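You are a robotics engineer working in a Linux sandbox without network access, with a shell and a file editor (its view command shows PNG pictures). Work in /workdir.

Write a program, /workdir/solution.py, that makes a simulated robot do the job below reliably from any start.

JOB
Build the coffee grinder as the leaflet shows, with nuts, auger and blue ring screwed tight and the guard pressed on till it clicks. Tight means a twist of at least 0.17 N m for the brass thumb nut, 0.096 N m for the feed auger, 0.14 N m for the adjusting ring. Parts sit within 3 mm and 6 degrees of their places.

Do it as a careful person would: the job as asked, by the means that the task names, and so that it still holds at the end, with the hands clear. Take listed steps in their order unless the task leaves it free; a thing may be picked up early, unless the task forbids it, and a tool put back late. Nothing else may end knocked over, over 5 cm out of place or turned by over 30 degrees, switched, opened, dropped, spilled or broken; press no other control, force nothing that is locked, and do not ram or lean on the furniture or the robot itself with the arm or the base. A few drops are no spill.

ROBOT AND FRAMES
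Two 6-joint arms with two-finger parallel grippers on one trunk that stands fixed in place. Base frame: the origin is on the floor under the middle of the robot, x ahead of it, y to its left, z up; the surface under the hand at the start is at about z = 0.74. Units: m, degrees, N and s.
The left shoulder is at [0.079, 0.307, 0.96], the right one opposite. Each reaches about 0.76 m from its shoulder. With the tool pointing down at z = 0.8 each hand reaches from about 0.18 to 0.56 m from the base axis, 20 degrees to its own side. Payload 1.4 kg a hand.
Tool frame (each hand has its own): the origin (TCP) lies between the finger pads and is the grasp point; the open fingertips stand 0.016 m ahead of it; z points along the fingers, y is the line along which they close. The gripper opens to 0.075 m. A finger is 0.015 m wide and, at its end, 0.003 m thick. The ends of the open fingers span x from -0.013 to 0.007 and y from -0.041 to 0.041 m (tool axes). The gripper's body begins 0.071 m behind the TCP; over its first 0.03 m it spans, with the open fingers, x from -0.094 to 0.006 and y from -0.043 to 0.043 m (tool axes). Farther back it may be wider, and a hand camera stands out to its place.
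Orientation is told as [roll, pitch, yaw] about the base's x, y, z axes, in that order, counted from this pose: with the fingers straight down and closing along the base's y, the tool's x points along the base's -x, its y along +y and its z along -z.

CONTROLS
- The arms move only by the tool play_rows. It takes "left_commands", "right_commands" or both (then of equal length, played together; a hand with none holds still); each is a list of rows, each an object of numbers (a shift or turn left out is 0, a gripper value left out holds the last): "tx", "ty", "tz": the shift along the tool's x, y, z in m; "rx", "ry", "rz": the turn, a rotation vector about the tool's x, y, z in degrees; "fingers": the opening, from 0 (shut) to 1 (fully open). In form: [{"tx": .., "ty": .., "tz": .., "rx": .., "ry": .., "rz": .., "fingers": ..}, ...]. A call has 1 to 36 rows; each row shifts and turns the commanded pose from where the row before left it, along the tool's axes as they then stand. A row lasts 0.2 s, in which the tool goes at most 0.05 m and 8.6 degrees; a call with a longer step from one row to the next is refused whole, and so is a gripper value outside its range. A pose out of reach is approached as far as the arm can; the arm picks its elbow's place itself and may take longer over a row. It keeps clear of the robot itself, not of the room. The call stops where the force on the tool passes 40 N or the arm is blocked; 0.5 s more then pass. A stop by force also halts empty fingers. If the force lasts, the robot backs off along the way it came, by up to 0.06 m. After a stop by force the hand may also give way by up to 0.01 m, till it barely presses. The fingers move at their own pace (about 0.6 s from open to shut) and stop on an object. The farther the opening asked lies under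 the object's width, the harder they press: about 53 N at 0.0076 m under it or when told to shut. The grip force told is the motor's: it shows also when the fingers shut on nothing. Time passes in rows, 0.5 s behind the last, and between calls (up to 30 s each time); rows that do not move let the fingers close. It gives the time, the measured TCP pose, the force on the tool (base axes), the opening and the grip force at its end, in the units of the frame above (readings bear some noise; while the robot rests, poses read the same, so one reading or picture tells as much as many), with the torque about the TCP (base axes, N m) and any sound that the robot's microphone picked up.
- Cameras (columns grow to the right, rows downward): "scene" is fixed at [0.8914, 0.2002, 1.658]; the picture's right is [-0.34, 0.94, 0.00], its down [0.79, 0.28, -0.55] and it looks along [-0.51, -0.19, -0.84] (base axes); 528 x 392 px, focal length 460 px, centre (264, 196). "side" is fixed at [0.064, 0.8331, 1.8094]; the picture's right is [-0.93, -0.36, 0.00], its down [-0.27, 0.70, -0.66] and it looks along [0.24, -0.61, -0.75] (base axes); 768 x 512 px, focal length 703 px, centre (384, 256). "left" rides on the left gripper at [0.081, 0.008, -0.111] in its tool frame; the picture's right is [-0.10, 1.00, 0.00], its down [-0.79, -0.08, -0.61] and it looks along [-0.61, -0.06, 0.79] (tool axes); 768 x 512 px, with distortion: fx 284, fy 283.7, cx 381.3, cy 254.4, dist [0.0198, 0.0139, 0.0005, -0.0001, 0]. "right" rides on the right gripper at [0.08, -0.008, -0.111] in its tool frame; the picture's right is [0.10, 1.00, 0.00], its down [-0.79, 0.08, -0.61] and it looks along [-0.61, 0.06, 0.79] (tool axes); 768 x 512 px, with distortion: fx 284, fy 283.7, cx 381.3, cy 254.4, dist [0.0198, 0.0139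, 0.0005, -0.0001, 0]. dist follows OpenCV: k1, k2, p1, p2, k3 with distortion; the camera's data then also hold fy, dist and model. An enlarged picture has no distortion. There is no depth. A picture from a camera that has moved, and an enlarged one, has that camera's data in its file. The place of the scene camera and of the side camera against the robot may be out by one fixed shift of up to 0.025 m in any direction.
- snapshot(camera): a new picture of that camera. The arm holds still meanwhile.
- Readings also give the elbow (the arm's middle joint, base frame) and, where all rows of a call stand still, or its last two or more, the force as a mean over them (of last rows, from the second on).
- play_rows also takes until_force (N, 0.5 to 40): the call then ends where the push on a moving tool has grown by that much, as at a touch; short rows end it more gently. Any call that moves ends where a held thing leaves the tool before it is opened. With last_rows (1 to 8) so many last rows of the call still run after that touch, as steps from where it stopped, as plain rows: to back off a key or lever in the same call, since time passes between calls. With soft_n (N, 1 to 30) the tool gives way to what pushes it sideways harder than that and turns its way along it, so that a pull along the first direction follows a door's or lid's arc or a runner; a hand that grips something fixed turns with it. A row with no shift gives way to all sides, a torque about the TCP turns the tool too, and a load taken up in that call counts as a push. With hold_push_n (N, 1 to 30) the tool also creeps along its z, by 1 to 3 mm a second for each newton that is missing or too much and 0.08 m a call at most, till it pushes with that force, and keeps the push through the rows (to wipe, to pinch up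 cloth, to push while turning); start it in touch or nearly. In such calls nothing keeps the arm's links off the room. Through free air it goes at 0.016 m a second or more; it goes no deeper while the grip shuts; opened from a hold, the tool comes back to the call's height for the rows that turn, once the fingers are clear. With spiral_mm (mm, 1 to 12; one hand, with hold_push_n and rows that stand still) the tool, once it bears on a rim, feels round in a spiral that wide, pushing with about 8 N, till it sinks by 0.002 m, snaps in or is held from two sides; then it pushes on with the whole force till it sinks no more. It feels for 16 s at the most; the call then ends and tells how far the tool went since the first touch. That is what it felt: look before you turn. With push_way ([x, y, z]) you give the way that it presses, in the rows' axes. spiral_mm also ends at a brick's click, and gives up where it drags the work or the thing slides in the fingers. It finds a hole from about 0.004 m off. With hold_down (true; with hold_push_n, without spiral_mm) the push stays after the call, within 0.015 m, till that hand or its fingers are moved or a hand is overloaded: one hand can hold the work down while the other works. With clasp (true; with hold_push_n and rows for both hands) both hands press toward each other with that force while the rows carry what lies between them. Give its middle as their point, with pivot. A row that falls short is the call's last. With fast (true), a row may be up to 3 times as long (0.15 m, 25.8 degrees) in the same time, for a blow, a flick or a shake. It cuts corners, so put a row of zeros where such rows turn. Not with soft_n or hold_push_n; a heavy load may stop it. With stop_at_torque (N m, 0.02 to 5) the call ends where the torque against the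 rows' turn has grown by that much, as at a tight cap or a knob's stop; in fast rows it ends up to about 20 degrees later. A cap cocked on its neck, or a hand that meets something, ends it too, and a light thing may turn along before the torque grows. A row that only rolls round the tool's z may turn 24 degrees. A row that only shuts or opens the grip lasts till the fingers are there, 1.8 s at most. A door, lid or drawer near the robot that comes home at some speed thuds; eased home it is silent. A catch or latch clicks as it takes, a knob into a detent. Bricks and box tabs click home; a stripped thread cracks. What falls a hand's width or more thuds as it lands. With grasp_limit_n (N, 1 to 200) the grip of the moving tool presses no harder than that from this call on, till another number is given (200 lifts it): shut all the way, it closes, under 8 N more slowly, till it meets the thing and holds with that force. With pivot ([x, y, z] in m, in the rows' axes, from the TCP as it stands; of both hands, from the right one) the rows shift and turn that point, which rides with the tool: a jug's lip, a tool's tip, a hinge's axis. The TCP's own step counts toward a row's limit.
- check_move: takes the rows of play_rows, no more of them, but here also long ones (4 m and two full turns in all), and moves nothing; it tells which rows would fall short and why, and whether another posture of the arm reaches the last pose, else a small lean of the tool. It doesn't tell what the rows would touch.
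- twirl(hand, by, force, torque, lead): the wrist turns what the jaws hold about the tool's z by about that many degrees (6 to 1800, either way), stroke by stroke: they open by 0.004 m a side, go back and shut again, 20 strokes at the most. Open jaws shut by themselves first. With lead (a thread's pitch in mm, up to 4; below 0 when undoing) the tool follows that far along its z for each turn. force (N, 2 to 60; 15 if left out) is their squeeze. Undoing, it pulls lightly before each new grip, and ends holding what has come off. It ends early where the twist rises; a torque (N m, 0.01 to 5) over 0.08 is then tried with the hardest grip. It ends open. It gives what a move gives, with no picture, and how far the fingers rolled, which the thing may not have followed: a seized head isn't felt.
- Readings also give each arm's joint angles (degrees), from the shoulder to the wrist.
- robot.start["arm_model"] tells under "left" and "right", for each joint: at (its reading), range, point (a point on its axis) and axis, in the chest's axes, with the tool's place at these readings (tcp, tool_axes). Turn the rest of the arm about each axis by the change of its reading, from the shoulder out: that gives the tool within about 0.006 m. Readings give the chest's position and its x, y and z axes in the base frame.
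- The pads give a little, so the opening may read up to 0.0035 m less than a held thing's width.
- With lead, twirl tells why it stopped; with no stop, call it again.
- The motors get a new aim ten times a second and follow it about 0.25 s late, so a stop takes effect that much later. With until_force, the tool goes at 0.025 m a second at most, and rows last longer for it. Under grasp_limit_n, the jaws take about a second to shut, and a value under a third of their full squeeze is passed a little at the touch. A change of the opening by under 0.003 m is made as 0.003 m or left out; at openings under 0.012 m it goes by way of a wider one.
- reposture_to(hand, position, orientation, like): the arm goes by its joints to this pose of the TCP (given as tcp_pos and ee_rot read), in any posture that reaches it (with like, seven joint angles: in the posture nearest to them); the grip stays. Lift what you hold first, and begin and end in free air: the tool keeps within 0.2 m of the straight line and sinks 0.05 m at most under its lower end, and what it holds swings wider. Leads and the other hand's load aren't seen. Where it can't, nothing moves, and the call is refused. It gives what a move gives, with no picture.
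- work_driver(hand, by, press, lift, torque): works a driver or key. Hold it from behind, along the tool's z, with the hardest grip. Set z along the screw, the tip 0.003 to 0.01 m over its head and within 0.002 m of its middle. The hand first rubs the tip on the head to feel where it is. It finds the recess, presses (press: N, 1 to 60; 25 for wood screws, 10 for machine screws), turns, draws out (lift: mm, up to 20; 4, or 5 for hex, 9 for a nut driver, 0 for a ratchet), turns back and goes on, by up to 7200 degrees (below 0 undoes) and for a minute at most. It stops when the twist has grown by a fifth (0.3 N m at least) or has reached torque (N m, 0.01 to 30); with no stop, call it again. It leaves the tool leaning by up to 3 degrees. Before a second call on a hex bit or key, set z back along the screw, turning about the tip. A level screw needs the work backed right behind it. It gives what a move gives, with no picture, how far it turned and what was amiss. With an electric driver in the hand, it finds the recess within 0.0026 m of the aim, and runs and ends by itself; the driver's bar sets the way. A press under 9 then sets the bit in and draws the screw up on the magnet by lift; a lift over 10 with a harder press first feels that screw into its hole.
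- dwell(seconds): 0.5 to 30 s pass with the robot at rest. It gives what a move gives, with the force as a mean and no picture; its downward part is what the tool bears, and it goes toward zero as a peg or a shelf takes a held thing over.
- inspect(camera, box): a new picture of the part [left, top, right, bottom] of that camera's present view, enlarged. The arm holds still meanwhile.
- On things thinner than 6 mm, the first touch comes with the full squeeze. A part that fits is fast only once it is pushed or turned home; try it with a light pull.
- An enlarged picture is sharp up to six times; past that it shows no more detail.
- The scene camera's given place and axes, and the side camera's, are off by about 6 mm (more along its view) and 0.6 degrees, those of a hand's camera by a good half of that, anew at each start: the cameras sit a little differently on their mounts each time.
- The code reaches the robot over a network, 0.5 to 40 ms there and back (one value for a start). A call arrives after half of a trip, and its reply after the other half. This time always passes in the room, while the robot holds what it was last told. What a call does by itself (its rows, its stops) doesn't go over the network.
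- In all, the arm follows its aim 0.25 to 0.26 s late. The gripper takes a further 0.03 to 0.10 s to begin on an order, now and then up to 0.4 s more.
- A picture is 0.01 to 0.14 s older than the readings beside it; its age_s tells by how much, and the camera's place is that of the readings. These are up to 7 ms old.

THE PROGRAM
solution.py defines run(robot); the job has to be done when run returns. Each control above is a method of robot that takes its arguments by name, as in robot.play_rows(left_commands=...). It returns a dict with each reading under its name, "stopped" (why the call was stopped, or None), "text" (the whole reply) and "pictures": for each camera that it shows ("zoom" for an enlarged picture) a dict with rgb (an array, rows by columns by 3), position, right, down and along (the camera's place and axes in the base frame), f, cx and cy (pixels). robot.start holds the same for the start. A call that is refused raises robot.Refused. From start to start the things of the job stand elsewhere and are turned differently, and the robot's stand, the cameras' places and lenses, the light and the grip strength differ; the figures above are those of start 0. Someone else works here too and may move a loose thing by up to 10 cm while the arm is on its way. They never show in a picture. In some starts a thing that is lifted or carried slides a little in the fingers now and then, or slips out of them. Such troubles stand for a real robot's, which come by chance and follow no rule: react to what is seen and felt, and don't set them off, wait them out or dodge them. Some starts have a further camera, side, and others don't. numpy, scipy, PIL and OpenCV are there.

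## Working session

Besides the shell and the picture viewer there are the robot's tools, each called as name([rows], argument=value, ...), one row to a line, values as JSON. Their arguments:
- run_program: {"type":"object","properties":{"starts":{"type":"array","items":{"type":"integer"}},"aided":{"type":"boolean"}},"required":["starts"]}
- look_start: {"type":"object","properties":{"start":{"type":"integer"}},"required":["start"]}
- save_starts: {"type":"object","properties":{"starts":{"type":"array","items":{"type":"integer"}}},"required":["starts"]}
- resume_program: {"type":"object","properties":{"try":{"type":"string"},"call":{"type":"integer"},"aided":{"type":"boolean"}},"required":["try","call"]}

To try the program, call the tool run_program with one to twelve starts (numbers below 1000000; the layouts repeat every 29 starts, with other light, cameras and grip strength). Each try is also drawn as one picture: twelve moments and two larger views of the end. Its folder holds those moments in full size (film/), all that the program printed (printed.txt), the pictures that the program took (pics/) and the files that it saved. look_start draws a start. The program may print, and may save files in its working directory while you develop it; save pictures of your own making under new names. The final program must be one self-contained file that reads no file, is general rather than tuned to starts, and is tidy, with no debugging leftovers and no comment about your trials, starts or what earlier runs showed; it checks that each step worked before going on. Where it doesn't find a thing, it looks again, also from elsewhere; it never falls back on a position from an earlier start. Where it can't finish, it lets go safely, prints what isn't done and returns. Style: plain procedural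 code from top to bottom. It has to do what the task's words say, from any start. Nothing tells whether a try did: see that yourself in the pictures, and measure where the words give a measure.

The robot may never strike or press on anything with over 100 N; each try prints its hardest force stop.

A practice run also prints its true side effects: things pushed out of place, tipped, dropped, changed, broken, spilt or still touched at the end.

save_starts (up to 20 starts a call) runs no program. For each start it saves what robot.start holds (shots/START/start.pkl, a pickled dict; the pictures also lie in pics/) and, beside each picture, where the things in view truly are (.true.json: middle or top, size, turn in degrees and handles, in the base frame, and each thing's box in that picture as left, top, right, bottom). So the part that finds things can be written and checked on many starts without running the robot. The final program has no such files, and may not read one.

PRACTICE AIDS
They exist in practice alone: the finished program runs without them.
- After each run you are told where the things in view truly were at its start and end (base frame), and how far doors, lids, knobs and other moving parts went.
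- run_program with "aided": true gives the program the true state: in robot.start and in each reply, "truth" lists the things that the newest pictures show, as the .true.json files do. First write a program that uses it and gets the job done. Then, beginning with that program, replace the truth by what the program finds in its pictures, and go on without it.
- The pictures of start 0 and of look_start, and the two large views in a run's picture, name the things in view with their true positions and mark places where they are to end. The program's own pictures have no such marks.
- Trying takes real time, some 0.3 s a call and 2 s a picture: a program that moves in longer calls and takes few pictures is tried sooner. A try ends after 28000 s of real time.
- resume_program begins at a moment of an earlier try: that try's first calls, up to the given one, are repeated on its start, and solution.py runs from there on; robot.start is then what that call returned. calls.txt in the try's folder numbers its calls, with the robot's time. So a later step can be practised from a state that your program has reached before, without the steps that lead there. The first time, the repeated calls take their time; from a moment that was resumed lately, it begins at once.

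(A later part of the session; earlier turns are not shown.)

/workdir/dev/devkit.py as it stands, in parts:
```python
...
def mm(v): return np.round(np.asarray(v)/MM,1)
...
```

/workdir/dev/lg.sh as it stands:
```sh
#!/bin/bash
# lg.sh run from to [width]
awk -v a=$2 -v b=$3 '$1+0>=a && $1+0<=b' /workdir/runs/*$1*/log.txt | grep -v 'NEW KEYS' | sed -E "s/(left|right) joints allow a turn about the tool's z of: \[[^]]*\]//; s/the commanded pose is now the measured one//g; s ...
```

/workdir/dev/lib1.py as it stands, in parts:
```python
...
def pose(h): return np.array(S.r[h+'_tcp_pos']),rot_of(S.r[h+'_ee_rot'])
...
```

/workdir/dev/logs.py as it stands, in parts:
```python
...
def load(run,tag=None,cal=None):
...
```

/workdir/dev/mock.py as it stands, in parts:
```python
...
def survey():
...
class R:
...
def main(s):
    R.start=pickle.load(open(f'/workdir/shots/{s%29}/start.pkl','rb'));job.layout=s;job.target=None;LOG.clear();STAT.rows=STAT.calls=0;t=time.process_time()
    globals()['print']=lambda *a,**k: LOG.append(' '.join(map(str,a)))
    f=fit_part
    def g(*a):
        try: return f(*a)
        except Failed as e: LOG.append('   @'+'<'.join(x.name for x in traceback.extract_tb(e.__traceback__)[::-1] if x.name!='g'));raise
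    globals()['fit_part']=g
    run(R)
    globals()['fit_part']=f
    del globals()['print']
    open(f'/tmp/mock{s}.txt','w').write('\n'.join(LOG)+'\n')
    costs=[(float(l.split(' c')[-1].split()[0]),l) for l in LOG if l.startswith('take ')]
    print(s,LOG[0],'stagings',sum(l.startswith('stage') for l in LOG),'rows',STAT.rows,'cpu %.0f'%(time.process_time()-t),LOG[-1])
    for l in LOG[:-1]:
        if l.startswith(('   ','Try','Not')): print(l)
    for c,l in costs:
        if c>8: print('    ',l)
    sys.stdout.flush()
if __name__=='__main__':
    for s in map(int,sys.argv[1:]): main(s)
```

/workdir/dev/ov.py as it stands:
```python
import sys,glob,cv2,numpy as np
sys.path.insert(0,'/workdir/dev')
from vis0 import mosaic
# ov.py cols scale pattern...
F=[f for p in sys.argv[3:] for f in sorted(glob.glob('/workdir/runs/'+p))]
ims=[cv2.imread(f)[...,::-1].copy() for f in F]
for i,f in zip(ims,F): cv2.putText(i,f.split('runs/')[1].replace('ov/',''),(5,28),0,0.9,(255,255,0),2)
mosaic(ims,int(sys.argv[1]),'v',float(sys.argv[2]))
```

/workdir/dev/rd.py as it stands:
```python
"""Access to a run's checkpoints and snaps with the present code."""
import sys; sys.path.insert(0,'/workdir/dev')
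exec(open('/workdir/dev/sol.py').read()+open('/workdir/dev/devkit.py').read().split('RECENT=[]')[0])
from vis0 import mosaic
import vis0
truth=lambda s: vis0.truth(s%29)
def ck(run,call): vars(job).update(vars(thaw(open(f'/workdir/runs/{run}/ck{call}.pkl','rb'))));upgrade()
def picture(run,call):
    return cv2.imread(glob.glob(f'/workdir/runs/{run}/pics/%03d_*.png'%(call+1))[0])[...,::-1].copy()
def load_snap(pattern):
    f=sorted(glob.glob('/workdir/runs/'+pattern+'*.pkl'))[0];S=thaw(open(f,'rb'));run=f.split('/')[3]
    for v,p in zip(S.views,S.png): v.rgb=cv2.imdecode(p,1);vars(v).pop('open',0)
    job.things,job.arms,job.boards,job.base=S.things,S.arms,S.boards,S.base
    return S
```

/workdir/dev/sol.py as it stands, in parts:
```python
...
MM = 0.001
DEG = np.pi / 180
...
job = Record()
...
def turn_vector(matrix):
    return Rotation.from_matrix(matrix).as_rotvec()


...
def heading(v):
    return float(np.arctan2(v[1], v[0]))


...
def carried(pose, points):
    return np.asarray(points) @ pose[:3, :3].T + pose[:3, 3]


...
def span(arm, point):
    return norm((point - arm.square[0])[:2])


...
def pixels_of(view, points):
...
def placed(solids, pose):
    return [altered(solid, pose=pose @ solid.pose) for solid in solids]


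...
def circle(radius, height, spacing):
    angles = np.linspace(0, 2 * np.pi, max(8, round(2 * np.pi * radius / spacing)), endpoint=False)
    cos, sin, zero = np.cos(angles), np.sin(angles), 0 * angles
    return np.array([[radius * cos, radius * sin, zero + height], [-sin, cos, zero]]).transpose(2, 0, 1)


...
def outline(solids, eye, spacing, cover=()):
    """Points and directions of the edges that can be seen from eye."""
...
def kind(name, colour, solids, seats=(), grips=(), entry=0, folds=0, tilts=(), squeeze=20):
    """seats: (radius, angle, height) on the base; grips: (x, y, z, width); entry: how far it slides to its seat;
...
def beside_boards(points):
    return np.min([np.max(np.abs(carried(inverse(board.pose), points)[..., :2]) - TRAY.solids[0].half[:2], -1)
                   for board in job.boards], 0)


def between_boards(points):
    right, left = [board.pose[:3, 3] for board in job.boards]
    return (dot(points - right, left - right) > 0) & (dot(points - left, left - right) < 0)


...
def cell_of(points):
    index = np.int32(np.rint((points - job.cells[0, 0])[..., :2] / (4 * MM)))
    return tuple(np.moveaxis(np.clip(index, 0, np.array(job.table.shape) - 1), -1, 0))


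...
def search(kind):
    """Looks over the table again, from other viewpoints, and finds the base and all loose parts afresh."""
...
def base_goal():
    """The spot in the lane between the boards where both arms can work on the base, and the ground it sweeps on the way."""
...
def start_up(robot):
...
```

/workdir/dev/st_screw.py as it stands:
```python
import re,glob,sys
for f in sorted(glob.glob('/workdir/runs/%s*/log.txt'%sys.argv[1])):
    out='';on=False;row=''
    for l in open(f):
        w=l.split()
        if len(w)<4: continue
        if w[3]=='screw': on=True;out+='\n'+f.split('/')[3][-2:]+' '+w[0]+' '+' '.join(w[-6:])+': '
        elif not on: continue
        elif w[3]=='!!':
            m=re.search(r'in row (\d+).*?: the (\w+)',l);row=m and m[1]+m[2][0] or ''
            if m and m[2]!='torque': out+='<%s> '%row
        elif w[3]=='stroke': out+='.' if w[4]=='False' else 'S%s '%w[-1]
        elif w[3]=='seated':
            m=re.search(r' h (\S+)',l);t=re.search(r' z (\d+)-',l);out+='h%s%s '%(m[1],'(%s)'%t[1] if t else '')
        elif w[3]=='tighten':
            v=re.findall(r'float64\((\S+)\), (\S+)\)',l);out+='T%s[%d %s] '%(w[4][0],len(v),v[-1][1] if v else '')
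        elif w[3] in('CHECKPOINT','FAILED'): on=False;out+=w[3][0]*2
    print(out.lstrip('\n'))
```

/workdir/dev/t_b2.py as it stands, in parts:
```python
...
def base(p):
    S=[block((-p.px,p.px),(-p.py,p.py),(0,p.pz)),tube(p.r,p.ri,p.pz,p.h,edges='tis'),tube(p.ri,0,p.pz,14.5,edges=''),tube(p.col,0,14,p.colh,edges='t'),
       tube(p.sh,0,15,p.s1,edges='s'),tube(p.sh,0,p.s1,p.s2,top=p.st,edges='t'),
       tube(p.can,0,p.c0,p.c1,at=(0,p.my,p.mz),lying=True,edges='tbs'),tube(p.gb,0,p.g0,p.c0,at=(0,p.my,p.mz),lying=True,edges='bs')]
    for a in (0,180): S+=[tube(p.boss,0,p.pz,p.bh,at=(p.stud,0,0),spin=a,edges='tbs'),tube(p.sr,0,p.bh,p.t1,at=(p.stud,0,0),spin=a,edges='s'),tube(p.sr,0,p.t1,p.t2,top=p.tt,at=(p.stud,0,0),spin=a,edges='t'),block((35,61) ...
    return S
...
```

```bash
cd /workdir; for s in 58 64 65 74; do echo == $s; awk '/take finger guard/{p=1} p' runs/025_start$s/log.txt | grep -v 'NEW KEYS\|settle' | sed -E "s/(left|right) joints allow a turn about the tool's z of: \[[^]]*\]//; s/the commanded pose is now the measured one//g; s/ t[0-9]+ r[0-9]+ / /; s/  +/ /g; s/-0\. /0 /g; s/0\. /0 /g" | cut -c1-170 | head -34; done
```

```text
== 58
1015 take finger guard r c1.2 [l14 r0 y-1]->[l14 r0 y0] stop 0 w16 g[ 4. 0 24.] to [366 24 855]
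1022 shut F [ 1.5 -0.3 1.9] T [-0.03 0.07 -0.02] open 14.9 grip 16
1026 held 0.50 views [0.62 0.6 ] grasp change [-1.5 0.2 2.1] [-0.36 -1.05 0.24] base [ 0.8 -0.4 -0.4] tilt 0.2 spin -0.0
1035 sink 11.0 went [-0.6 -0.8 -7.7] F [-1. -0.2 3.1] T [0.09 0.01 0 ] open 14.9 grip 16
1038 held 0.49 views [0.61 0.63] grasp change [-0.5 0.1 0.2] [ 0.25 -1.1 -0.15] base [0 0.7 0.2] tilt 0.1 spin 0.1
1038 entered True [-0.6 0.1 2. ] entry 6.0
1041 let go at z 92.6 F [1.2 0.8 0.7] T [0.05 0.01 0 ] open 14.9 grip 16
1045 seated finger guard h 1.1 sc 0.43 [0.51 0.54] [ 0.6 -0.4 1.6] tilt 0.8 spin 120.1 
1045 press finger guard l lean 10
1051 seated finger guard h 1.7 sc 0.49 [0.49 0.55] [ 0.7 -0.6 2.3] tilt 0.8 spin 120.1 
1055 push [0 0 -5.] F [-0.1 -0.5 2.7] T [-0.03 -0.01 0.01] open 46.0 grip 0 off [ 0.6 -0.7 1. ] [-0.15 -0.17 -0.03] z 118.0
1056 push [ 0 0 -10.5] F [-1.7 0.6 6. ] T [ 0.01 -0.01 -0.06] open 46.0 grip 0 off [ 0.2 -0.3 0 ] [-0.04 -0.04 -0.03] z 117.0
1057 push [ 0 0 -16.] F [ 1.1 -1.1 12.1] T [ 0.02 0.03 -0.02] open 46.0 grip 0 off [ 0.1 -0.2 0.5] [-0.04 -0.04 -0.03] z 116.5
1058 push [ 0 0 -21.5] F [ 0.1 -1.2 14.9] T [ 0.04 0.06 -0.02] open 46.0 grip 0 off [-0.2 0.1 -0.1] [-0.03 -0.03 -0.03] z 115.3
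1059 !! None heard: snap
1059 push [ 0 0 -27.] F [ 0.4 -1.3 17.9] T [0 0.1 0.01] open 46.0 grip 0 off [ 0.1 -0.2 -0.3] [-0.14 -0.16 -0.03] z 114.0
1060 push [ 0 0 -32.5] F [ 1.1 -0.5 23.9] T [0.06 0.07 0 ] open 46.0 grip 0 off [-1.7 1.3 -1.7] [ 0.09 0.1 -0.04] z 111.4
1061 push [ 0 0 -38.] F [ 0.1 0.9 27.2] T [ 0.04 0.03 -0.01] open 46.0 grip 0 off [-2.2 1.6 -1.2] [ 0.36 0.43 -0.05] z 109.2
1062 push [ 0 0 -43.5] F [ 0.9 -0.3 30.6] T [ 0.03 0.08 -0.02] open 46.0 grip 0 off [-3.2 1.9 -2. ] [ 0.34 0.41 -0.11] z 106.2
1063 !! stopped in row 3 (left hand): the arm was blocked (hand on something outside); stops so far: 1 stopped in row 3 (left hand): the arm was blocked (hand on somethin
1065 FAILED the left arm stopped: stopped in row 3 (left hand): the arm was blocked (hand on something outside); @ send<follow<glide<press<fit_part
1068 press finger guard l lean 10
1072 seated finger guard h 0.3 sc 0.51 [0.5 0.56] [ 0.7 -0.7 0.9] tilt 0.8 spin 120.1 
1076 push [0 0 -5.] F [0.7 0 4.8] T [ 0.02 0.03 -0.01] open 46.0 grip 0 off [-0.4 1.2 0 ] [ 0.15 0.06 -0.03] z 116.0
1077 push [ 0 0 -10.5] F [ 1. -0.3 9.3] T [-0.02 0.03 0.02] open 46.0 grip 0 off [-0.5 1.3 0.3] [ 0.1 0.01 -0.03] z 115.3
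1078 push [ 0 0 -16.] F [ 1.5 -1. 14.5] T [-0.04 0.11 0.01] open 46.0 grip 0 off [-0.8 1.5 0.5] [ 0.15 0.07 -0.03] z 114.9
1079 push [ 0 0 -21.5] F [ 1.5 -0.8 18. ] T [-0.01 0.1 0.02] open 46.0 grip 0 off [-1. 1.7 0.3] [ 0.17 0.09 -0.03] z 114.2
1080 push [ 0 0 -27.] F [-1.1 0.7 20.4] T [-0.04 0.11 0.02] open 46.0 grip 0 off [-1.2 1.9 0.3] [ 0.33 0.27 -0.02] z 113.5
1081 push [ 0 0 -32.5] F [ 0.3 0.4 23.3] T [-0.02 0.13 -0.02] open 46.0 grip 0 off [-2.5 3.1 -1. ] [ 0.34 0.28 -0.02] z 111.6
1082 push [ 0 0 -38.] F [-0.3 0 28.4] T [-0.04 0.17 -0.02] open 46.0 grip 0 off [-3.1 3.6 -1.7] [ 0.6 0.57 -0.02] z 108.8
1083 push [ 0 0 -43.5] F [ 0.4 0.4 31.1] T [-0.05 0.11 0 ] open 46.0 grip 0 off [-3.5 4.1 -1.3] [ 0.79 0.75 -0.02] z 106.5
1088 seated finger guard h 0.4 sc 0.47 [0.51 0.56] [ 0.6 -0.7 0.9] tilt 0.8 spin 120.1 
1088 CHECKPOINT finger guard cpu 319
1090 cpu 319 rss 252
== 64
1144 take finger guard r c2.4 [l25 r0 y0]->[l24 r0 y-1] stop 0 w16 g[ 7. 0 23.] to [452 56 854]
1153 shut F [0.4 0.2 2.2] T [ 0.04 0.02 -0.01] open 14.8 grip 18
1157 held 0.51 views [0.62 0.61] grasp change [-1.6 -0.2 3. ] [ 0.88 0.18 -0.93] base [0.4 0.4 0.7] tilt 0.1 spin 0.0
1166 sink 11.9 went [ -1.1 -1.3 -10.4] F [-1.3 -1.8 0.2] T [ 0.02 0 -0.01] open 14.8 grip 18
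1166 entered True [-1. -0.8 0.5] entry 6.0
1169 let go at z 91.5 F [1.4 1. 1.5] T [-0.07 0.05 0.02] open 14.8 grip 18
1173 seated finger guard h 0.8 sc 0.45 [0.49 0.53] [ 0 -0.1 1.4] tilt 1.4 spin -120.2 
1173 press finger guard l lean 15
1179 seated finger guard h 0.9 sc 0.47 [0.48 0.53] [ 0.5 -0.3 1.4] tilt 1.3 spin -120.3 
1186 push [0 0 -5.] F [ 0.1 -0.8 4.6] T [-0.04 -0.02 0.01] open 46.1 grip 0 off [-0.4 0.9 1.1] [0.08 0.09 0.4 ] z 117.6
1187 push [ 0 0 -10.5] F [0.9 0.3 8.7] T [-0.04 0.02 0.03] open 46.1 grip 0 off [-0.9 1.3 0.1] [0.07 0.05 0.34] z 116.8
1188 push [ 0 0 -16.] F [ 0.8 -0.1 11.9] T [-0.03 0.01 0.02] open 46.1 grip 0 off [-1. 1.7 0.9] [0.23 0.09 0.23] z 116.7
1189 push [ 0 0 -21.5] F [-1.1 -0.4 15.8] T [-0.01 -0.03 0.01] open 46.1 grip 0 off [-1.8 2. 0.6] [0.31 0.35 0.21] z 116.3
1190 !! None heard: snap
1190 push [ 0 0 -27.] F [ 0.4 -1. 21.7] T [-0.05 0 0.01] open 46.1 grip 0 off [-2.4 2.9 -0.9] [0.52 0.39 0.25] z 114.3
1191 push [ 0 0 -32.5] F [ 0.6 0.5 23.3] T [ 0.01 -0.07 -0.01] open 46.1 grip 0 off [-4.1 3.6 -0.2] [0.66 0.75 0.23] z 113.1
1192 push [ 0 0 -38.] F [ 1.6 -0.6 27. ] T [-0.02 -0.05 -0.02] open 46.1 grip 0 off [-5.8 4.7 -2.9] [0.96 1.25 0.23] z 109.2
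1193 !! stopped in row 3 (left hand): the arm was blocked (hand on something outside); stops so far: 1 stopped in row 3 (left hand): the arm was blocked (hand on somethin
1195 FAILED the left arm stopped: stopped in row 3 (left hand): the arm was blocked (hand on something outside); @ send<follow<glide<press<fit_part
1198 press finger guard l lean 15
1202 seated finger guard h -0.2 sc 0.51 [0.54 0.54] [ 0.3 -0.7 0.4] tilt 1.4 spin -120.3 
1206 push [0 0 -5.] F [0.4 0.2 2.6] T [ 0 0.02 -0.01] open 46.1 grip 0 off [ 0 -0.4 0.9] [-0.06 -0.12 0.01] z 116.2
1207 push [ 0 0 -10.5] F [ 0 -0.2 5.8] T [ 0.03 0 -0.05] open 46.1 grip 0 off [-0.5 -0.1 0.6] [-0.01 -0.04 0.01] z 115.8
1208 push [ 0 0 -16.] F [ 1. -0.2 9.4] T [-0.05 -0.03 -0.01] open 46.1 grip 0 off [-0.8 0.6 0.4] [ 0.15 -0.04 0.05] z 115.2
1209 push [ 0 0 -21.5] F [ 0.6 1.1 17.6] T [ 0 -0.05 -0.01] open 46.1 grip 0 off [-1.2 0.8 0.9] [0.24 0.1 0.05] z 115.1
1210 push [ 0 0 -27.] F [ 1.4 0.5 19.3] T [ 0.02 -0.08 0.02] open 46.1 grip 0 off [-1.5 0.9 0.3] [0.24 0.14 0.04] z 114.4
1211 push [ 0 0 -32.5] F [-1. -0.4 25.5] T [-0.03 -0.03 -0.04] open 46.1 grip 0 off [-3.7 2.6 -0.8] [0.59 0.59 0.02] z 112.6
1212 push [ 0 0 -38.] F [ 1.6 -0.9 29.7] T [-0.02 -0.02 -0.04] open 46.1 grip 0 off [-4.6 3.1 -2.9] [0.86 1.02 0.02] z 108.7
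1213 push [ 0 0 -43.5] F [ 1.6 -0.1 32.4] T [ 0 -0.09 -0.01] open 46.1 grip 0 off [-5.9 3.9 -0.3] [0.76 0.86 0.02] z 107.4
1218 seated finger guard h -0.2 sc 0.50 [0.54 0.54] [ 0.2 -0.7 0.4] tilt 1.5 spin -120.3 
1218 CHECKPOINT finger guard cpu 421
1220 cpu 422 rss 279
== 65
1170 take finger guard r c1.6 [l19 r0 y-2]->[l19 r0 y0] stop 0 w16 g[ 5. 0 24.] to [405 15 855]
1179 shut F [ 1.1 -0.2 0.9] T [0.01 0.02 0.01] open 14.9 grip 16
1183 held 0.47 views [0.59 0.64] grasp change [-0.4 0.7 2.8] [-0.74 -0.51 0.64] base [ 0.9 0.2 -1.1] tilt 0.1 spin 0.0
1189 sink 10.7 went [-1.1 -1.2 -7.4] F [0.1 0.2 2.7] T [ 0.03 -0.02 0.02] open 14.9 grip 17
1192 held 0.48 views [0.62 0.6 ] grasp change [0 -0.3 -0.6] [ 1.64 -0.26 -1.24] base [0.3 0.5 1.2] tilt 0.1 spin -0.1
1192 entered True [-0.5 -0.3 2. ] entry 6.0
1195 let go at z 92.3 F [0.6 1.1 2.6] T [ 0 -0.05 0.02] open 14.9 grip 17
1199 seated finger guard h 1.2 sc 0.45 [0.48 0.54] [0.4 0.6 1.7] tilt 0.7 spin 119.9 
1199 press finger guard l lean 15
1205 seated finger guard h 1.4 sc 0.52 [0.48 0.53] [0.6 0.5 1.9] tilt 0.7 spin 119.9 
1210 push [0 0 -5.] F [-0.4 0.1 4.8] T [0.01 0 0.01] open 46.1 grip 1 off [-0.1 -1.3 0.6] [-0.23 -0.1 0.03] z 118.3
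1211 push [ 0 0 -10.5] F [ 0.9 -0.4 8.4] T [0.02 0.04 0 ] open 46.1 grip 0 off [-0.4 -0.9 0.1] [-0.19 -0.06 0.04] z 117.4
1212 push [ 0 0 -16.] F [ 1.5 -0.4 11.9] T [ 0.06 0.07 -0.02] open 46.1 grip 0 off [-0.8 -0.6 0.3] [-0.21 -0.07 0.04] z 116.7
1213 push [ 0 0 -21.5] F [ 0.1 -1.3 16.5] T [ 0.04 -0.03 0.01] open 46.1 grip 0 off [-1.2 -0.5 0.4] [-0.23 0.03 -0.12] z 116.0
1214 !! None heard: snap
1214 push [ 0 0 -27.] F [-0.6 -1.2 19.7] T [ 0 0.04 -0.02] open 45.9 grip 0 off [-1.9 0.2 -0.6] [-0.12 0.16 -0.12] z 114.4
1215 push [ 0 0 -32.5] F [-0.4 -0.8 24.1] T [0.03 0.05 0.01] open 46.1 grip 0 off [-3.7 1.7 -0.8] [ 0.33 0.67 -0.12] z 112.6
1216 push [ 0 0 -38.] F [ 0.2 -0.8 28.6] T [-0.03 -0.02 0.02] open 45.9 grip 0 off [-5.4 3.3 -4.1] [ 0.53 0.84 -0.1 ] z 107.5
1217 !! stopped in row 3 (left hand): the arm was blocked (hand on something outside); stops so far: 1 stopped in row 3 (left hand): the arm was blocked (hand on somethin
1219 FAILED the left arm stopped: stopped in row 3 (left hand): the arm was blocked (hand on something outside); @ send<follow<glide<press<fit_part
1222 press finger guard l lean 15
1226 seated finger guard h 0.1 sc 0.52 [0.49 0.52] [0.6 0.3 0.6] tilt 0.5 spin 119.9 
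1230 push [0 0 -5.] F [-0.5 0.4 3.6] T [ 0.04 0 -0.03] open 46.1 grip 0 off [-0.1 0.3 0.9] [-0.08 0.13 0.02] z 117.2
1231 push [ 0 0 -10.5] F [-0.2 0.1 7.7] T [-0.04 0.03 0.01] open 46.1 grip 0 off [-0.5 0.7 0.5] [0 0.2 0.05] z 116.7
1232 push [ 0 0 -16.] F [ 1.4 -0.4 11.8] T [ 0 0.02 -0.04] open 46.1 grip 0 off [-0.8 0.9 -0.1] [0 0.2 0.05] z 115.7
1233 push [ 0 0 -21.5] F [ 0.6 -1.1 17.9] T [ 0.01 0.01 -0.02] open 46.1 grip 0 off [-1.5 1.3 0.3] [0.04 0.35 0.03] z 115.0
1234 push [ 0 0 -27.] F [-1.1 -0.3 21.2] T [-0.03 0.04 -0.02] open 46.1 grip 0 off [-1.9 1.9 0.2] [0.22 0.48 0.05] z 114.2
1235 push [ 0 0 -32.5] F [ 0.1 -0.7 25.3] T [0.01 0.06 0.03] open 46.1 grip 0 off [-3.5 3.1 -1. ] [0.45 0.76 0.05] z 112.2
1236 push [ 0 0 -38.] F [ 0.3 0 28. ] T [-0.01 0.03 -0.01] open 46.1 grip 0 off [-5.3 4.5 -3.8] [0.81 1.25 0.04] z 107.4
1237 !! stopped in row 3 (left hand): the arm was blocked (hand on something outside); stops so far: 2 stopped in row 3 (left hand): the arm was blocked (hand on somethin
1239 FAILED the left arm stopped: stopped in row 3 (left hand): the arm was blocked (hand on something outside); @ send<follow<glide<press<fit_part
1242 press finger guard l lean 15
1246 seated finger guard h -0.1 sc 0.52 [0.42 0.53] [0.5 0.4 0.3] tilt 0.7 spin 119.9 
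1250 push [0 0 -5.] F [ 0.9 -1.4 4.7] T [-0.04 0.02 0.02] open 46.1 grip 0 off [ 0.1 -0.1 0.5] [ 0 -0.07 0.04] z 117.2
== 74
1265 take finger guard r c2.7 [l24 r0 y0]->[l24 r0 y-2] stop 0 w16 g[ 7. 0 23.] to [411 108 855]
1272 shut F [0 0.5 3.4] T [0.07 0.02 0.01] open 14.9 grip 18
1278 held 0.50 views [0.64 0.58] grasp change [-1.8 -0.2 2.9] [ 0.7 0.07 -0.77] base [-4. 1. -1.1] tilt 0.2 spin 0.3
1282 sink 10.2 went [-0.2 -0.3 -7.5] F [ 0.4 -0.3 1.6] T [-0.01 -0.01 0.02] open 14.9 grip 18
1285 held 0.41 views [0.66 0.61] grasp change [-0.3 0.2 -0.1] [ 0.09 -0.34 -0.09] base [-0.5 0.4 0 ] tilt 0.1 spin 0.1
1285 entered True [-0.2 0.2 1.4] entry 6.0
1288 let go at z 92.2 F [1.2 1.5 1. ] T [-0.05 -0.04 0 ] open 14.9 grip 18
1292 seated finger guard h 0.7 sc 0.49 [0.58 0.55] [-0.4 -0.4 1.3] tilt 1.0 spin -119.8 
1292 press finger guard l lean 10
1298 seated finger guard h 1.2 sc 0.47 [0.49 0.56] [-0.6 -0.7 1.8] tilt 0.7 spin -119.9 
1304 push [0 0 -5.] F [ 0.6 -1.6 3.1] T [ 0.01 -0.04 0.01] open 45.6 grip 0 off [ 1.7 -1.2 1. ] [-0.41 -0.37 -0.14] z 119.3
1305 push [ 0 0 -10.5] F [ 1. -1.6 5.6] T [ 0 -0.02 -0.01] open 45.6 grip 0 off [ 1.5 -0.9 0.8] [-0.34 -0.34 -0.13] z 119.1
1306 push [ 0 0 -16.] F [ 0 -0.5 10.4] T [ 0.01 -0.03 -0.01] open 45.6 grip 0 off [ 1.3 -0.8 0.5] [-0.32 -0.3 -0.13] z 118.6
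1307 push [ 0 0 -21.5] F [ 1.5 -1.4 14.6] T [0 0.02 0.04] open 45.6 grip 0 off [ 1. -0.8 0.5] [-0.3 -0.29 -0.15] z 118.1
1308 push [ 0 0 -27.] F [ 0.8 -0.4 17.7] T [-0.04 0.03 -0.02] open 45.6 grip 0 off [ 0.8 -0.4 0.6] [-0.17 -0.22 -0.14] z 117.7
1309 !! None heard: snap
1309 push [ 0 0 -32.5] F [ 0.9 -1. 23.1] T [0.03 0.02 0 ] open 45.6 grip 0 off [-0.8 0.5 -2.2] [-0.14 -0.16 -0.14] z 114.6
1310 push [ 0 0 -38.] F [ 0 -0.6 28.3] T [0 0.01 0 ] open 45.6 grip 0 off [-1.9 1.1 -2.3] [ 0.18 0.44 -0.13] z 111.2
1311 push [ 0 0 -43.5] F [-1.2 0 30.7] T [ 0.03 0 -0.05] open 45.6 grip 0 off [-2.4 0.5 -0.1] [ 0.08 0.23 -0.25] z 110.2
1312 push [ 0 0 -49.] F [-0.6 -0.4 37.4] T [ 0.01 0 -0.01] open 45.6 grip 0 off [-2.7 0.6 0.8] [ 0.11 0.28 -0.25] z 109.9
1317 seated finger guard h 0.1 sc 0.47 [0.5 0.57] [-0.6 -1. 0.7] tilt 1.0 spin -119.9 
1317 CHECKPOINT finger guard cpu 413
1319 cpu 413 rss 257
```

```bash
cd /workdir; python3 dev/st_screw.py 025 | cut -c1-330
```

```text
58 200 nut l run 210 lean 0: h6.3(38) ....h3.8(36) ....h1.5(33) S-194 h1.1(33) TF[23 -0.01] ..S-14 h0.1(32) TT[10 0.36] h-0.1(32) CC
58 354 nut r run 210 lean 10: h6.6(38) ....h3.9(36) ....h2.0(33) ...<16h> FF
58 432 nut r run 210 lean 10: h0.6(32) .S10 h-0.1(32) TT[13 0.29] h0.4(32) CC
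58 623 auger l run 210 lean 0: h4.5(71) ....h1.6(68) ..S-81 h0.4(67) TT[1 0.26] h0.8(67) CC
58 880 ring l run 210 lean 0: h3.7(78) ...S-7 h0.3(74) TF[28 0.01] S-46 h-0.2(74) TT[19 0.43] h-0.1(74) CC
60 270 nut r run 95 lean 25: h5.4(38) ...S5 h5.1(37) ..S3 h4.6(37) .h4.5(36) ...S8 h3.6(36) .S4 h3.1(35) TF[25 0.0] S0 h3.3(35) TF[24 -0.04] .h2.9(35) FF
60 426 nut r run 90 lean 20: h2.5(35) ....h1.4(34) ...S8 h0.9(33) TF[24 -0.03] ....h-0.7(32) S0 h-0.5(32) TF[24 0.01] S12 h-0.3(32) TF[23 -0.01] S10 h-1.4(32) TT[19 0.41] h-0.4(32) CC
61 174 nut l run 195 lean 0: h6.2(38) ....h3.8(36) .S-15 h4.0(35) ..h3.1(34) ....h0.8(32) S-144 h0.4(32) TT[24 0.34] h0.2(32) CC
61 348 nut l run 185 lean 0: h6.1(38) ....h4.0(36) ...S-17 h2.5(34) ..S-156 h1.0(33) TF[23 0.0] .h0.3(32) .S-6 h0.0(32) TT[14 0.39] h-0.2(32) CC
61 593 auger l run 210 lean 0: h4.6(71) ....h1.5(68) ..S-36 h0.6(67) TT[1 0.34] h0.7(67) CC
64 258 nut l run 210 lean 15: h6.0(38) ....h3.5(36) ....h1.2(33) ..S-181 h-0.5(32) TT[31 0.41] h-0.1(32) CC
64 421 nut l run 210 lean 5: h5.9(38) ....h3.5(36) ....h1.2(33) ..S-146 h-0.2(32) TT[30 0.35] h-0.0(32) CC
64 667 auger l run 210 lean 5: h4.0(71) ....h0.9(68) .S-68 h-0.2(67) TT[8 0.27] h0.6(67) CC
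64 1064 ring l run 210 lean 5: h4.0(78) ...S-135 h-0.2(74) TT[4 0.28] h0.2(74) CC
65 197 nut l run 210 lean 10: h6.2(38) ....h3.8(36) ....h1.7(34) ...S-87 h-0.2(32) TT[32 0.38] h0.5(32) CC
65 351 nut r run 210 lean 10: h6.8(38) ....h4.0(36) ....h2.1(33) ..S4 h0.5(32) TF[24 0.04] <19h> FF
65 456 nut r run 210 lean 10: h0.8(32) S1 h0.5(32) TT[10 0.4] h0.7(32) CC
65 619 auger l run 210 lean 0: h4.0(71) ....h1.4(68) ...S-38 h0.2(67) TT[1 0.21] h0.7(67) CC
65 1056 ring l run 210 lean 0: h3.8(78) .S-0 h3.1(77) S-91 h2.7(76) .h1.5(75) .S1 h0.1(74) TT[19 0.58] h0.1(74) CC
67 161 nut r run 45 lean 35: h6.1(38) ....h6.0(38) ....h5.5(37) ....h5.6(37) ....h4.7(36) ....h4.3(36) ....h3.7(35) ....h3.4(35) ....h3.0(35) S37 h2.9(34) ..FF
67 361 nut r run 45 lean 35: h2.2(34) ....h2.3(34) ....h1.8(33) ....h1.2(33) ....h1.1(32) ....h0.4(32) S30 h0.4(32) TT[31 0.4] h-0.6(32) CC
67 631 nut l run 210 lean 20: h6.5(38) ....h3.8(36) ....h1.7(33) ..S-175 h-0.0(32) TF[37 -0.05] S-14 h0.2(32) TT[12 0.32] h0.1(32) CC
67 904 auger l run 160 lean 30: h4.5(71) S-19 h4.5(71) ...h2.8(69) S-10 h2.8(69) .S-20 h2.2(69) TF[35 0.0] S-22 h2.0(68) TF[34 0.01] S-12 h1.8(68) TF[32 -0.02] .FF
67 1089 auger l run 160 lean 25: h1.4(67) S-20 h1.1(67) TF[30 -0.03] S-29 h0.7(67) TT[11 0.25] h0.9(67) CC

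74 204 nut l run 210 lean 0: h5.7(38) ....h3.6(36) ....h1.3(33) ...S-184 h-0.1(32) TT[34 0.39] h-0.2(32) CC
74 385 nut l run 145 lean 0: h5.5(38) ....h3.9(36) ....h2.6(35) ....h1.2(33) ...S-127 h-0.5(32) TT[12 0.35] h-0.5(32) CC
74 751 auger l run 210 lean 0: h3.9(71) ....h0.7(68) ....h-0.4(67) S-193 h-0.3(67) TT[23 0.23] h0.4(67) CC
74 1157 ring l run 210 lean 0: h4.0(78) ....h0.4(74) S-7 h0.1(74) TT[2 0.38] h0.1(74) CC
79 240 nut l run 165 lean 20: h5.3(38) ....h3.8(36) ...S-16 h2.6(35) ..S-148 h1.6(34) TF[22 -0.02] .h1.2(33) ..S-19 h-0.1(32) TF[23 -0.04] S-48 h-0.3(32) TT[10 0.41] h-0.9(32) CC
82 185 nut r run 210 lean 5: h5.0(38) ....h3.8(36) ....h1.7(33) ..S161 h0.2(32) TT[22 0.34] h0.5(32) CC
82 318 nut l run 205 lean 15: h6.1(38) ....h3.8(36) ..S-10 h2.8(35) .h2.3(34) ....h0.3(32) .S-31 h-0.0(32) TT[26 0.33] h-0.2(32) CC
```

```bash
cd /workdir; grep -h "base \[.*goal\|study base" runs/025_start*/log.txt | cut -c1-140; cd dev; cat > t_bg.py <<'E'
exec(open('mock.py').read().split("if __name__")[0])
for s in range(29):
    R.start=pickle.load(open(f'/workdir/shots/{s%29}/start.pkl','rb'));job.layout=s;job.target=None
    start_up(R);survey()
    g,z=base_goal()
    b=job.base.pose[:3,3];lane=beside_boards(job.cells)
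    w=[lane[cell_of(np.array([x,0,0]))[0]][between_boards(job.cells)[cell_of(np.array([x,0,0]))[0]]].max() for x in (0.36,0.42,0.48)]
    print(s,mm(b[:2]),'yaw %d'%(heading(job.base.pose[:,0])/DEG),'goal',None if g is None else mm(g[:2]),'lane',mm(w),'spans',[int(span(a,b if g is None else g)/MM) for a in job.arms])
E
NOCHECK=1 python3 t_bg.py
```

```text
46 t59 r336 base [534.1  30.8] goal (array([352.,  16.]), np.float64(138.7))
71 t126 r437 study base [533.6  30.2 738.5] -101 [ 0.6 -0.5 -0.5] tilt 0.2 spin 0.0
96 t161 r489 study base [370.1  22.4 740.7] -88 [ 8.1 -0.9  0.7] tilt 0.4 spin -87.6
46 t58 r333 base [606.8  -2.5] goal (array([440.,   4.]), np.float64(139.1))
88 t147 r463 base [606.8  -2.5] goal (array([440.,   4.]), np.float64(139.1))
134 t208 r621 base [606.1  -2.8] goal (array([440.,   4.]), np.float64(139.1))
142 t246 r665 study base [608.5  -0.7 737. ] 16 [ 2.9  1.4 -2.8] tilt 0.2 spin -0.0
166 t277 r713 study base [455.4  -9.  739.2] 1 [ 4.8 -2.6 -0.8] tilt 0.6 spin 0.8
46 t57 r293 base [529.9   9.3] goal (array([400.,   8.]), np.float64(139.5))
50 t93 r335 study base [529.2   9.  739.6] -132 [ 0.7 -0.4  0.5] tilt 0.5 spin -0.1
77 t126 r389 study base [418.5  11.8 740.8] -126 [ 7.6 -3.6  0.8] tilt 0.3 spin -125.9
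46 t59 r344 base [638.4  29.8] goal (array([436.,  32.]), np.float64(137.9))
93 t152 r594 base [639.3  29.8] goal (array([436.,  32.]), np.float64(137.9))
123 t233 r729 study base [639.3  28.8 739.3] -178 [-0.  1.  0.] tilt 0.4 spin -0.0
149 t269 r789 study base [456.6  54.6 739.5] -139 [ 9.8 -1.3 -0.5] tilt 0.2 spin -139.2
46 t58 r296 base [513.4   9.2] goal (array([388.,   4.]), np.float64(137.9))
50 t94 r340 study base [513.4   8.9 738.9] -90 [ 0.3 -0.  -0.7] tilt 0.1 spin 0.0
77 t128 r395 study base [410.2  12.8 739. ] -77 [ 9.7 -0.9 -1. ] tilt 0.2 spin -76.6
46 t59 r337 base [495.4  25.1] goal None
46 t60 r335 base [457.  110.5] goal None
46 t58 r360 base [537.9 105.6] goal (array([396., 112.]), np.float64(139.5))
50 t93 r419 study base [537.9 104.9 739.6] -80 [ 0.7 -0.1 -0.2] tilt 0.3 spin -0.1
72 t122 r484 study base [414.5 110.  739.6] -67 [ 8.6 -2.9 -0.4] tilt 0.4 spin -67.1
46 t60 r344 base [542.8  43.9] goal (array([428.,  52.]), np.float64(139.5))
74 t128 r479 study base [542.   42.2 738.4] 2 [-0.9 -1.7 -0.2] tilt 0.4 spin -0.2
93 t153 r524 study base [445.8  51.1 738.2] -4 [ 7.  -0.5 -1.8] tilt 0.3 spin -3.5
46 t59 r339 base [517.1 -15.5] goal (array([356., -12.]), np.float64(136.9))
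50 t95 r384 study base [516.9 -13.5 737.8] 62 [ 1.7  1.1 -1. ] tilt 0.2 spin -0.1
73 t123 r458 study base [373.9 -15.1 739.8] 25 [10.7 -2.4 -0.2] tilt 0.1 spin 24.5
0 [524.   5.] yaw -103 goal [364.   4.] lane [135.5 136.  136.1] spans [429, 424]
1 [568.  41.] yaw 82 goal [436.  52.] lane [138.3 136.9 135.3] spans [515, 450]
2 [605. -14.] yaw 14 goal [436.   0.] lane [144.1 140.7 136.6] spans [481, 481]
3 [510.  -4.] yaw -134 goal [392.  12.] lane [140.8 139.7 138.7] spans [455, 439]
4 [500.  62.] yaw -5 goal [396.  48.] lane [140.9 141.1 140.7] spans [483, 419]
5 [483.   6.] yaw -101 goal [376.  16.] lane [133.2 129.6 127.1] spans [446, 424]
6 [637.  57.] yaw -175 goal [436.  56.] lane [133.5 133.7 133.9] spans [517, 448]
7 [510.   4.] yaw -91 goal [388.   8.] lane [132.3 132.1 132. ] spans [449, 439]
8 [452.  56.] yaw -1 goal None lane [113.8 120.  126.1] spans [529, 461]
9 [511.  36.] yaw -9 goal None lane [110.3 115.6 121. ] spans [562, 522]
10 [619. -20.] yaw 173 goal [440.   4.] lane [126.5 125.1 123.6] spans [486, 481]
11 [565.  43.] yaw 24 goal [396.  60.] lane [138.  137.6 136.4] spans [492, 412]
12 [612. -39.] yaw -16 goal [488. -36.] lane [122.3 122.4 123.8] spans [502, 544]
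13 [464. 116.] yaw 178 goal None lane [137.2 138.6 138.7] spans [579, 443]
14 [520.  92.] yaw 173 goal [388. 100.] lane [138.5 139.9 140. ] spans [517, 384]
15 [556.  96.] yaw -96 goal [436. 100.] lane [137.8 137.8 138.4] spans [548, 425]
16 [528. 102.] yaw -80 goal [380. 112.] lane [136.3 134.6 129.3] spans [521, 371]
17 [545. -48.] yaw -91 goal [432. -52.] lane [124.2 125.8 126.7] spans [447, 512]
18 [603. -30.] yaw -170 goal [436. -36.] lane [124.2 123.7 123.2] spans [459, 504]
19 [499. 118.] yaw -12 goal [388. 100.] lane [136.5 136.4 136.2] spans [517, 384]
20 [515.  63.] yaw -18 goal [340.  56.] lane [133.6 134.  134.3] spans [452, 371]
21 [546.  41.] yaw 2 goal [436.  52.] lane [135.8 135.6 135.4] spans [515, 450]
22 [578.  44.] yaw -6 goal [464.  60.] lane [143.8 141.3 138. ] spans [541, 469]
23 [434.   3.] yaw -9 goal [368.   0.] lane [144.5 141.4 139.6] spans [429, 429]
24 [519.   5.] yaw 65 goal [364.   4.] lane [135.7 135.4 135. ] spans [429, 424]
25 [491. 156.] yaw -81 goal None lane [130.6 129.6 128.6] spans [627, 454]
26 [443.  -5.] yaw -165 goal [364.   4.] lane [144.  141.9 140.8] spans [429, 424]
27 [516.  45.] yaw -51 goal [400.  48.] lane [136.9 136.3 136. ] spans [486, 423]
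28 [494. 110.] yaw -99 goal [336. 112.] lane [128.3 128.  127.8] spans [495, 333]
```

```bash
cd /workdir; python3 - <<'E'
import re,glob,collections
D=collections.defaultdict(list)
for f in sorted(glob.glob('runs/025_*/log.txt')):
    s=f.split('start')[1][:2];cur=None
    for l in open(f):
        if ' take ' in l:
            k=re.search(r'take (.*?) [lr] c',l).group(1);cur=[s+':'];D[k].append(cur)
        m=re.search(r'entered (\w+) \[(.*?)\]',l)
        if m: cur.append(m.group(1)[0] if m.group(1)=='True' else 'F(%s)'%' '.join(m.group(2).split()))
for k,v in D.items(): print(k,' '.join(''.join(c) for c in v if len(c)>1))
E
dev/lg.sh 025_start65 900 990 170 | head -60
```

```text
drive gear 58:T 60:T 61:T 64:T 65:T 67:T 71:T 74:T 79:T 82:T
grinder base 
grinding chamber 58:T 60:T 61:T 64:F(4.6 -1.4 15.)T 65:T 67:T 71:T 74:T 79:T 82:T
brass thumb nut 58:T 58:T 60:T 61:T 61:T 64:T 64:T 65:T 65:T 67:T 67:T 74:F(1.9 -1.2 3.7)T 74:T 79:T 82:T 82:T
felt washer 58:T 61:T 64:T 65:T 67:F(-0.2 0.8 41.9)T 74:T 82:T
paddle wheel 58:T 61:T 64:T 65:T 67:T 74:T 82:T
cone burr 58:T 61:T 64:T 65:T 67:T 74:T
feed auger 58:T 61:T 64:T 65:T 67:T 74:F(-2.2 -0. 4.3)F(2.4 -1.1 12.5)F(-2.7 0.1 4.1)F(1.8 1.5 11.3)F(1.7 -0. 10.7)F(0.9 -1.9 10.6) 74:T
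short spring 58:T 58:T 58:T 61:T 61:T 64:T 64:F(1.9 -1.6 23.5)T 64:T 65:T 65:T 65:T 67:T 67:T 74:F(1.8 -0.8 25.1)F(0.9 -0.5 25.2)F(1.8 -0.6 25.4)F(2.3 0.5 25.4)T 74:T 74:T
burr carrier 58:T 64:T 65:T 74:T
ring burr 58:T 64:T 65:F(-0.3 0.7 19.3)F(-0.5 0.4 19.3)F(0.4 0.4 19.2)F(-0. 1.1 19.1)F(-1.5 0.1 19.2)F(0.3 -1.5 19.) 65:T 74:T
adjusting ring 58:T 64:T 65:T 74:T
hopper gasket 58:T 64:T 65:T 74:T
finger guard 58:T 64:T 65:T 74:T
900 settle 3 moves from [ 2. -0.9 0.3] to 0.5 [ 0.5 -0.3 1.1] [-0.27 0.23 0.84]
903 sink 10.9 went [-2.3 1.9 -5.2] F [-1.5 1.1 4.2] T [-0.07 0.08 -0.01] open 42.6 grip 17
906 held 0.53 views [0.64 0.58] grasp change [ 0.2 0.2 -0.8] [-0.07 -0.38 0.06] base [-0.9 -0.5 0.2] tilt 0.1 spin -0.0
906 entered False [-0.5 0.4 19.3] entry 19.6
909 held 0.61 views [0.6 0.53] grasp change [0.2 0.1 0.1] [-0.19 0.32 0.15] base [ 0.3 0 0.3] tilt 0.1 spin -0.0
918 settle 8 moves from [ 2.3 -1.7 2.3] to 0.9 [ 0.4 -0.4 -0.2] [0.24 0.12 0.16]
921 sink 12.2 went [-2.2 1.8 -6.7] F [-1.8 1.5 3.6] T [0.03 0.03 0.02] open 42.6 grip 17
924 held 0.58 views [0.61 0.57] grasp change [-0.1 -0.2 -0.1] [ 0.19 -0.28 -0.09] base [-0.4 0 -0.6] tilt 0.0 spin 0.1
924 entered False [ 0.4 0.4 19.2] entry 19.6
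927 held 0.62 views [0.6 0.56] grasp change [0.2 0.1 0 ] [-0.13 0.28 0.1 ] base [0.3 0.2 0.9] tilt 0.1 spin 0.0
935 settle 8 moves from [ 4.9 -3.6 2.2] to 1.2 [ 1. -0.7 1.5] [-0.7 -0.74 0.75]
938 sink 10.5 went [-0.9 0.6 -5.1] F [-1.6 1.9 3.8] T [0.04 0.02 0.04] open 42.6 grip 17
941 held 0.57 views [0.6 0.57] grasp change [-0.2 -0.1 0.1] [ 0.13 -0.26 -0.04] base [ 0.1 0 -0.6] tilt 0.0 spin -0.1
941 entered False [0 1.1 19.1] entry 19.6
944 held 0.56 views [0.51 0.55] grasp change [-0.4 0.2 0.7] [-0.24 0.15 0.21] base [ 0.4 0.2 -0.2] tilt 0.2 spin 0.1
952 settle 8 moves from [ 2.5 -4.5 -0.5] to 1.5 [ 0.5 0.1 -1.4] [-0.26 -1.58 -2.83]
955 sink 13.4 went [-1.7 1.7 -7.9] F [-0.7 1.1 3.6] T [0.03 0 0.01] open 42.6 grip 16
958 held 0.56 views [0.61 0.57] grasp change [ 0.4 -0.1 -0.7] [ 0.12 -0.25 -0.08] base [-0.5 -0.4 0 ] tilt 0.2 spin -0.1
958 entered False [-1.5 0.1 19.2] entry 19.6
961 held 0.56 views [0.55 0.55] grasp change [-0.3 0.2 0.5] [-0.16 0.21 0.13] base [0.6 0.4 0.3] tilt 0.1 spin 0.2
964 settle 3 moves from [ 6. -5.4 0.9] to 0.9 [0 -0.1 -0.3] [-0.41 -2.13 -3.49]
967 sink 12.3 went [-1.4 1.4 -6.9] F [-1.7 0.9 3.2] T [ 0.07 -0.05 0.01] open 42.6 grip 17
970 held 0.52 views [0.58 0.57] grasp change [ 0.5 -0.2 -0.7] [ 0.36 0.06 -0.29] base [-0.9 -0.6 0 ] tilt 0.3 spin -0.1
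970 entered False [ 0.3 -1.5 19. ] entry 19.6
971 FAILED the ring burr doesn't go onto its place @ enter<put_on<fit_part
978 settle 2 moves from [-0.2 0 -2.9] to 1.7 [-0.4 0 -3.4] [-0.11 0.39 0.19]
980 let go at z 7.7 F [2.4 0.7 1.7] T [-0.02 0.06 0.02] open 42.6 grip 17
986 study ring burr 0.54 moved [-1. -0.5 -2.6] at [581.3 369.6 757.4] tilt 0
986 take ring burr l c2.6 [l20 r0 y20]->[l19 r0 y2] stop 11 w43 g[ 6. 0 25.] to [407 15 823]
```

```bash
cd /workdir; for s in 58 64 65 74; do awk '/take ring burr/{p=1} /CHECKPOINT ring burr/{p=0} p' runs/025_start$s/log.txt | grep 'take\|sink\|entered\|seated\|let go' | tail -5 | cut -c1-170; done; grep -h "seated burr carrier" runs/025_start*/log.txt | cut -c1-150; python3 dev/ov.py 2 0.62 '025_start65/ov/924*.jpg' '025_start65/ov/970*.jpg'
```

```text
822 t1347 r3071 take ring burr l c1.7 [l9 r0 y-1]->[l10 r0 y0] stop 11 w43 g[ 3. -0. 26.] to [367  25 824]
841 t1377 r3114   sink 11.6 went [ -1.7   1.5 -10.1] F [ 0.3 -0.4  1.8] T [ 0.05 -0.03  0.04] open 41.8 grip 17
841 t1377 r3114   entered True [-0.2  0.2 14. ] entry 19.6
844 t1380 r3127   let go at z 72.2 F [ 1.  -0.6  0.3] T [ 0.03 -0.02 -0.01] open 41.8 grip 16
848 t1382 r3133  seated ring burr h -1.0 sc 0.56 [0.54 0.53] [ 0.4 -0.3 -0.3] tilt 0.9 spin 120.0 | TRUE [-1.  0.] z 58-81 tilt 0 yaw -125
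991 t1612 r3696 take ring burr l c2.2 [l14 r0 y0]->[l15 r0 y2] stop 11 w43 g[ 5. -0. 26.] to [452  60 824]
1016 t1645 r3767   sink 14.2 went [ -2.6   1.6 -11. ] F [-0.7  0.5  1.9] T [0.1  0.01 0.02] open 42.2 grip 18
1019 t1647 r3779   entered True [-0.1  0.1 12.8] entry 19.6
1022 t1653 r3816   let go at z 70.1 F [-1.6  0.8 -0.5] T [-0.1  -0.01 -0.02] open 42.2 grip 18
1026 t1656 r3822  seated ring burr h -0.9 sc 0.60 [0.58 0.57] [ 0.7 -0.4 -0.5] tilt 0.3 spin -120.3 | TRUE [ 0.7 -0.7] z 58-81 tilt 0 yaw -99
986 t1530 r3513 take ring burr l c2.6 [l20 r0 y20]->[l19 r0 y2] stop 11 w43 g[ 6. -0. 25.] to [407  15 823]
1009 t1562 r3572   sink 11.0 went [-1.9  1.4 -7.4] F [-0.1  1.2  1.8] T [-0.03  0.04 -0.03] open 42.6 grip 16
1012 t1563 r3587   entered True [-0.3  0.  14.7] entry 19.6
1015 t1570 r3625   let go at z 72.9 F [ 0.8 -0.4 -0.7] T [-0.04  0.07  0.01] open 42.6 grip 16
1019 t1573 r3631  seated ring burr h -0.1 sc 0.45 [0.56 0.56] [0.  0.2 0.3] tilt 1.5 spin 120.0 | TRUE [-0.2 -1. ] z 58-81 tilt 0 yaw 63
1086 t1656 r4047 take ring burr l c1.9 [l14 r0 y0]->[l14 r0 y0] stop 11 w43 g[ 5. -0. 26.] to [412 113 824]
1110 t1688 r4092   sink 12.0 went [-2.7  1.4 -8.4] F [-1.6  1.6  3.3] T [ 0.06 -0.01  0.01] open 42.5 grip 19
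1113 t1689 r4103   entered True [-0.2  0.3 14.6] entry 19.6
1116 t1697 r4130   let go at z 72.5 F [ 0.2 -1.3  0.1] T [ 0.05 -0.01 -0.01] open 42.5 grip 19
1120 t1699 r4137  seated ring burr h -1.2 sc 0.60 [0.58 0.59] [-0.8 -0.4 -0.8] tilt 0.4 spin -119.8 | TRUE [-0.9  0.4] z 58-81 tilt 0 yaw -75
818 t1339 r3059  seated burr carrier h 0.0 sc 0.69 [0.53 0.52] [ 0.4 -0.8  0.7] tilt 0.5 spin 120.1 | TRUE [0. 8.] z 55-78 tilt 0 yaw 0
986 t1600 r3682  seated burr carrier h -0.2 sc 0.64 [0.48 0.52] [ 0.7 -0.5  0.4] tilt 0.2 spin -120.2 | TRUE [-8.4 -5.8] z 55-78 tilt 0 yaw 120
867 t1367 r3074  seated burr carrier h -0.1 sc 0.67 [0.48 0.47] [0.2 0.5 0.4] tilt 0.3 spin 120.0 | TRUE [-1.1  9.4] z 55-78 tilt 0 yaw 0
1082 t1648 r4037  seated burr carrier h 0.1 sc 0.66 [0.53 0.53] [-0.8 -0.8  0.4] tilt 0.2 spin -119.8 | TRUE [-8.9 -6.1] z 55-78 tilt 0 yaw 120
```

View /workdir/pics/v.png

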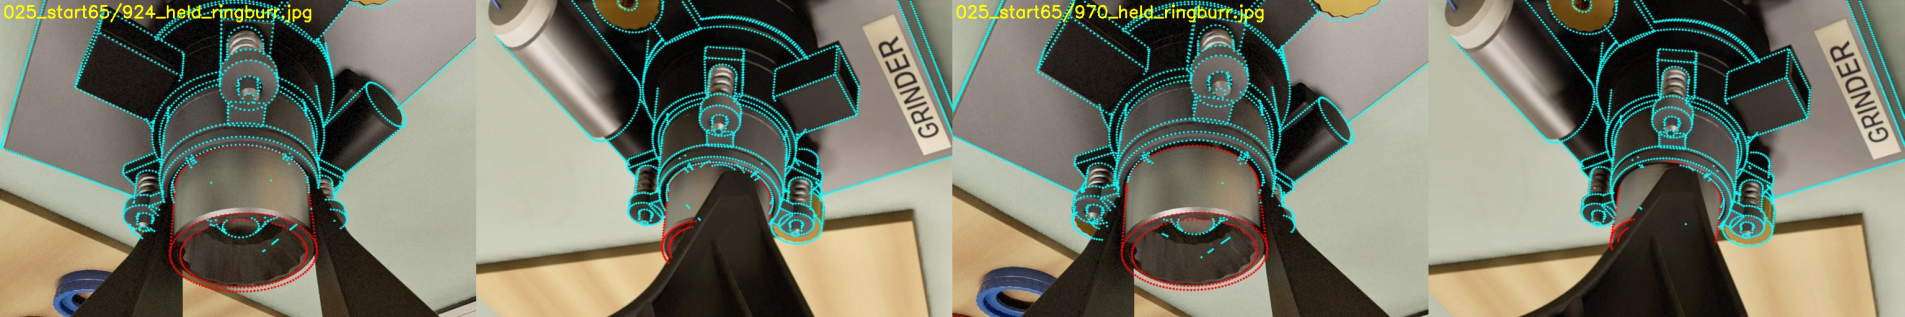

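```bash
cd /workdir/dev; cat > t_q2.py <<'E'
exec(open('rd.py').read())
ims=[]
for pat in ('025_start65/ov/924_','025_start65/ov/1012_','025_start74/ov/1113_'):
    S=load_snap(pat);v=S.views[0];c=pixels_of(v,carried(S.pose,S.item.kind.middle)).astype(int)
    raw=(255*(v.rgb/255.)**0.7).astype(np.uint8);im=raw.copy()
    p,w=outline(placed(S.item.kind.solids,S.pose),v.pose[:3,3],2.5*MM)
    box=lambda a:cv2.resize(a[max(c[1]-130,0):c[1]+130,c[0]-130:c[0]+130],None,fx=2.4,fy=2.4,interpolation=cv2.INTER_CUBIC)
    im=box(raw)
    for q in pixels_of(v,p): cv2.circle(im,tuple(np.int32((q-[c[0]-130,max(c[1]-130,0)]+.5)*2.4)),1,(255,0,0),-1)
    ims.append(im[:600]);print(pat,mm(S.item.grasp[:3,3]),turn_vector(S.pose[:3,:3])/DEG)
cv2.imwrite('/workdir/pics/v.png',np.hstack([i[:min(len(j) for j in ims)] for i in ims])[...,::-1])
E
python3 t_q2.py
```

```text
025_start65/ov/924_ [ 1.8 -0.2 20.6] [ -0.2763   0.754  -46.9719]
025_start65/ov/1012_ [ 6.8 -0.2 23.6] [ -0.0645   1.6144 -57.4894]
025_start74/ov/1113_ [ 3.9  0.3 24.6] [ -0.2141   1.5165 -57.854 ]
```

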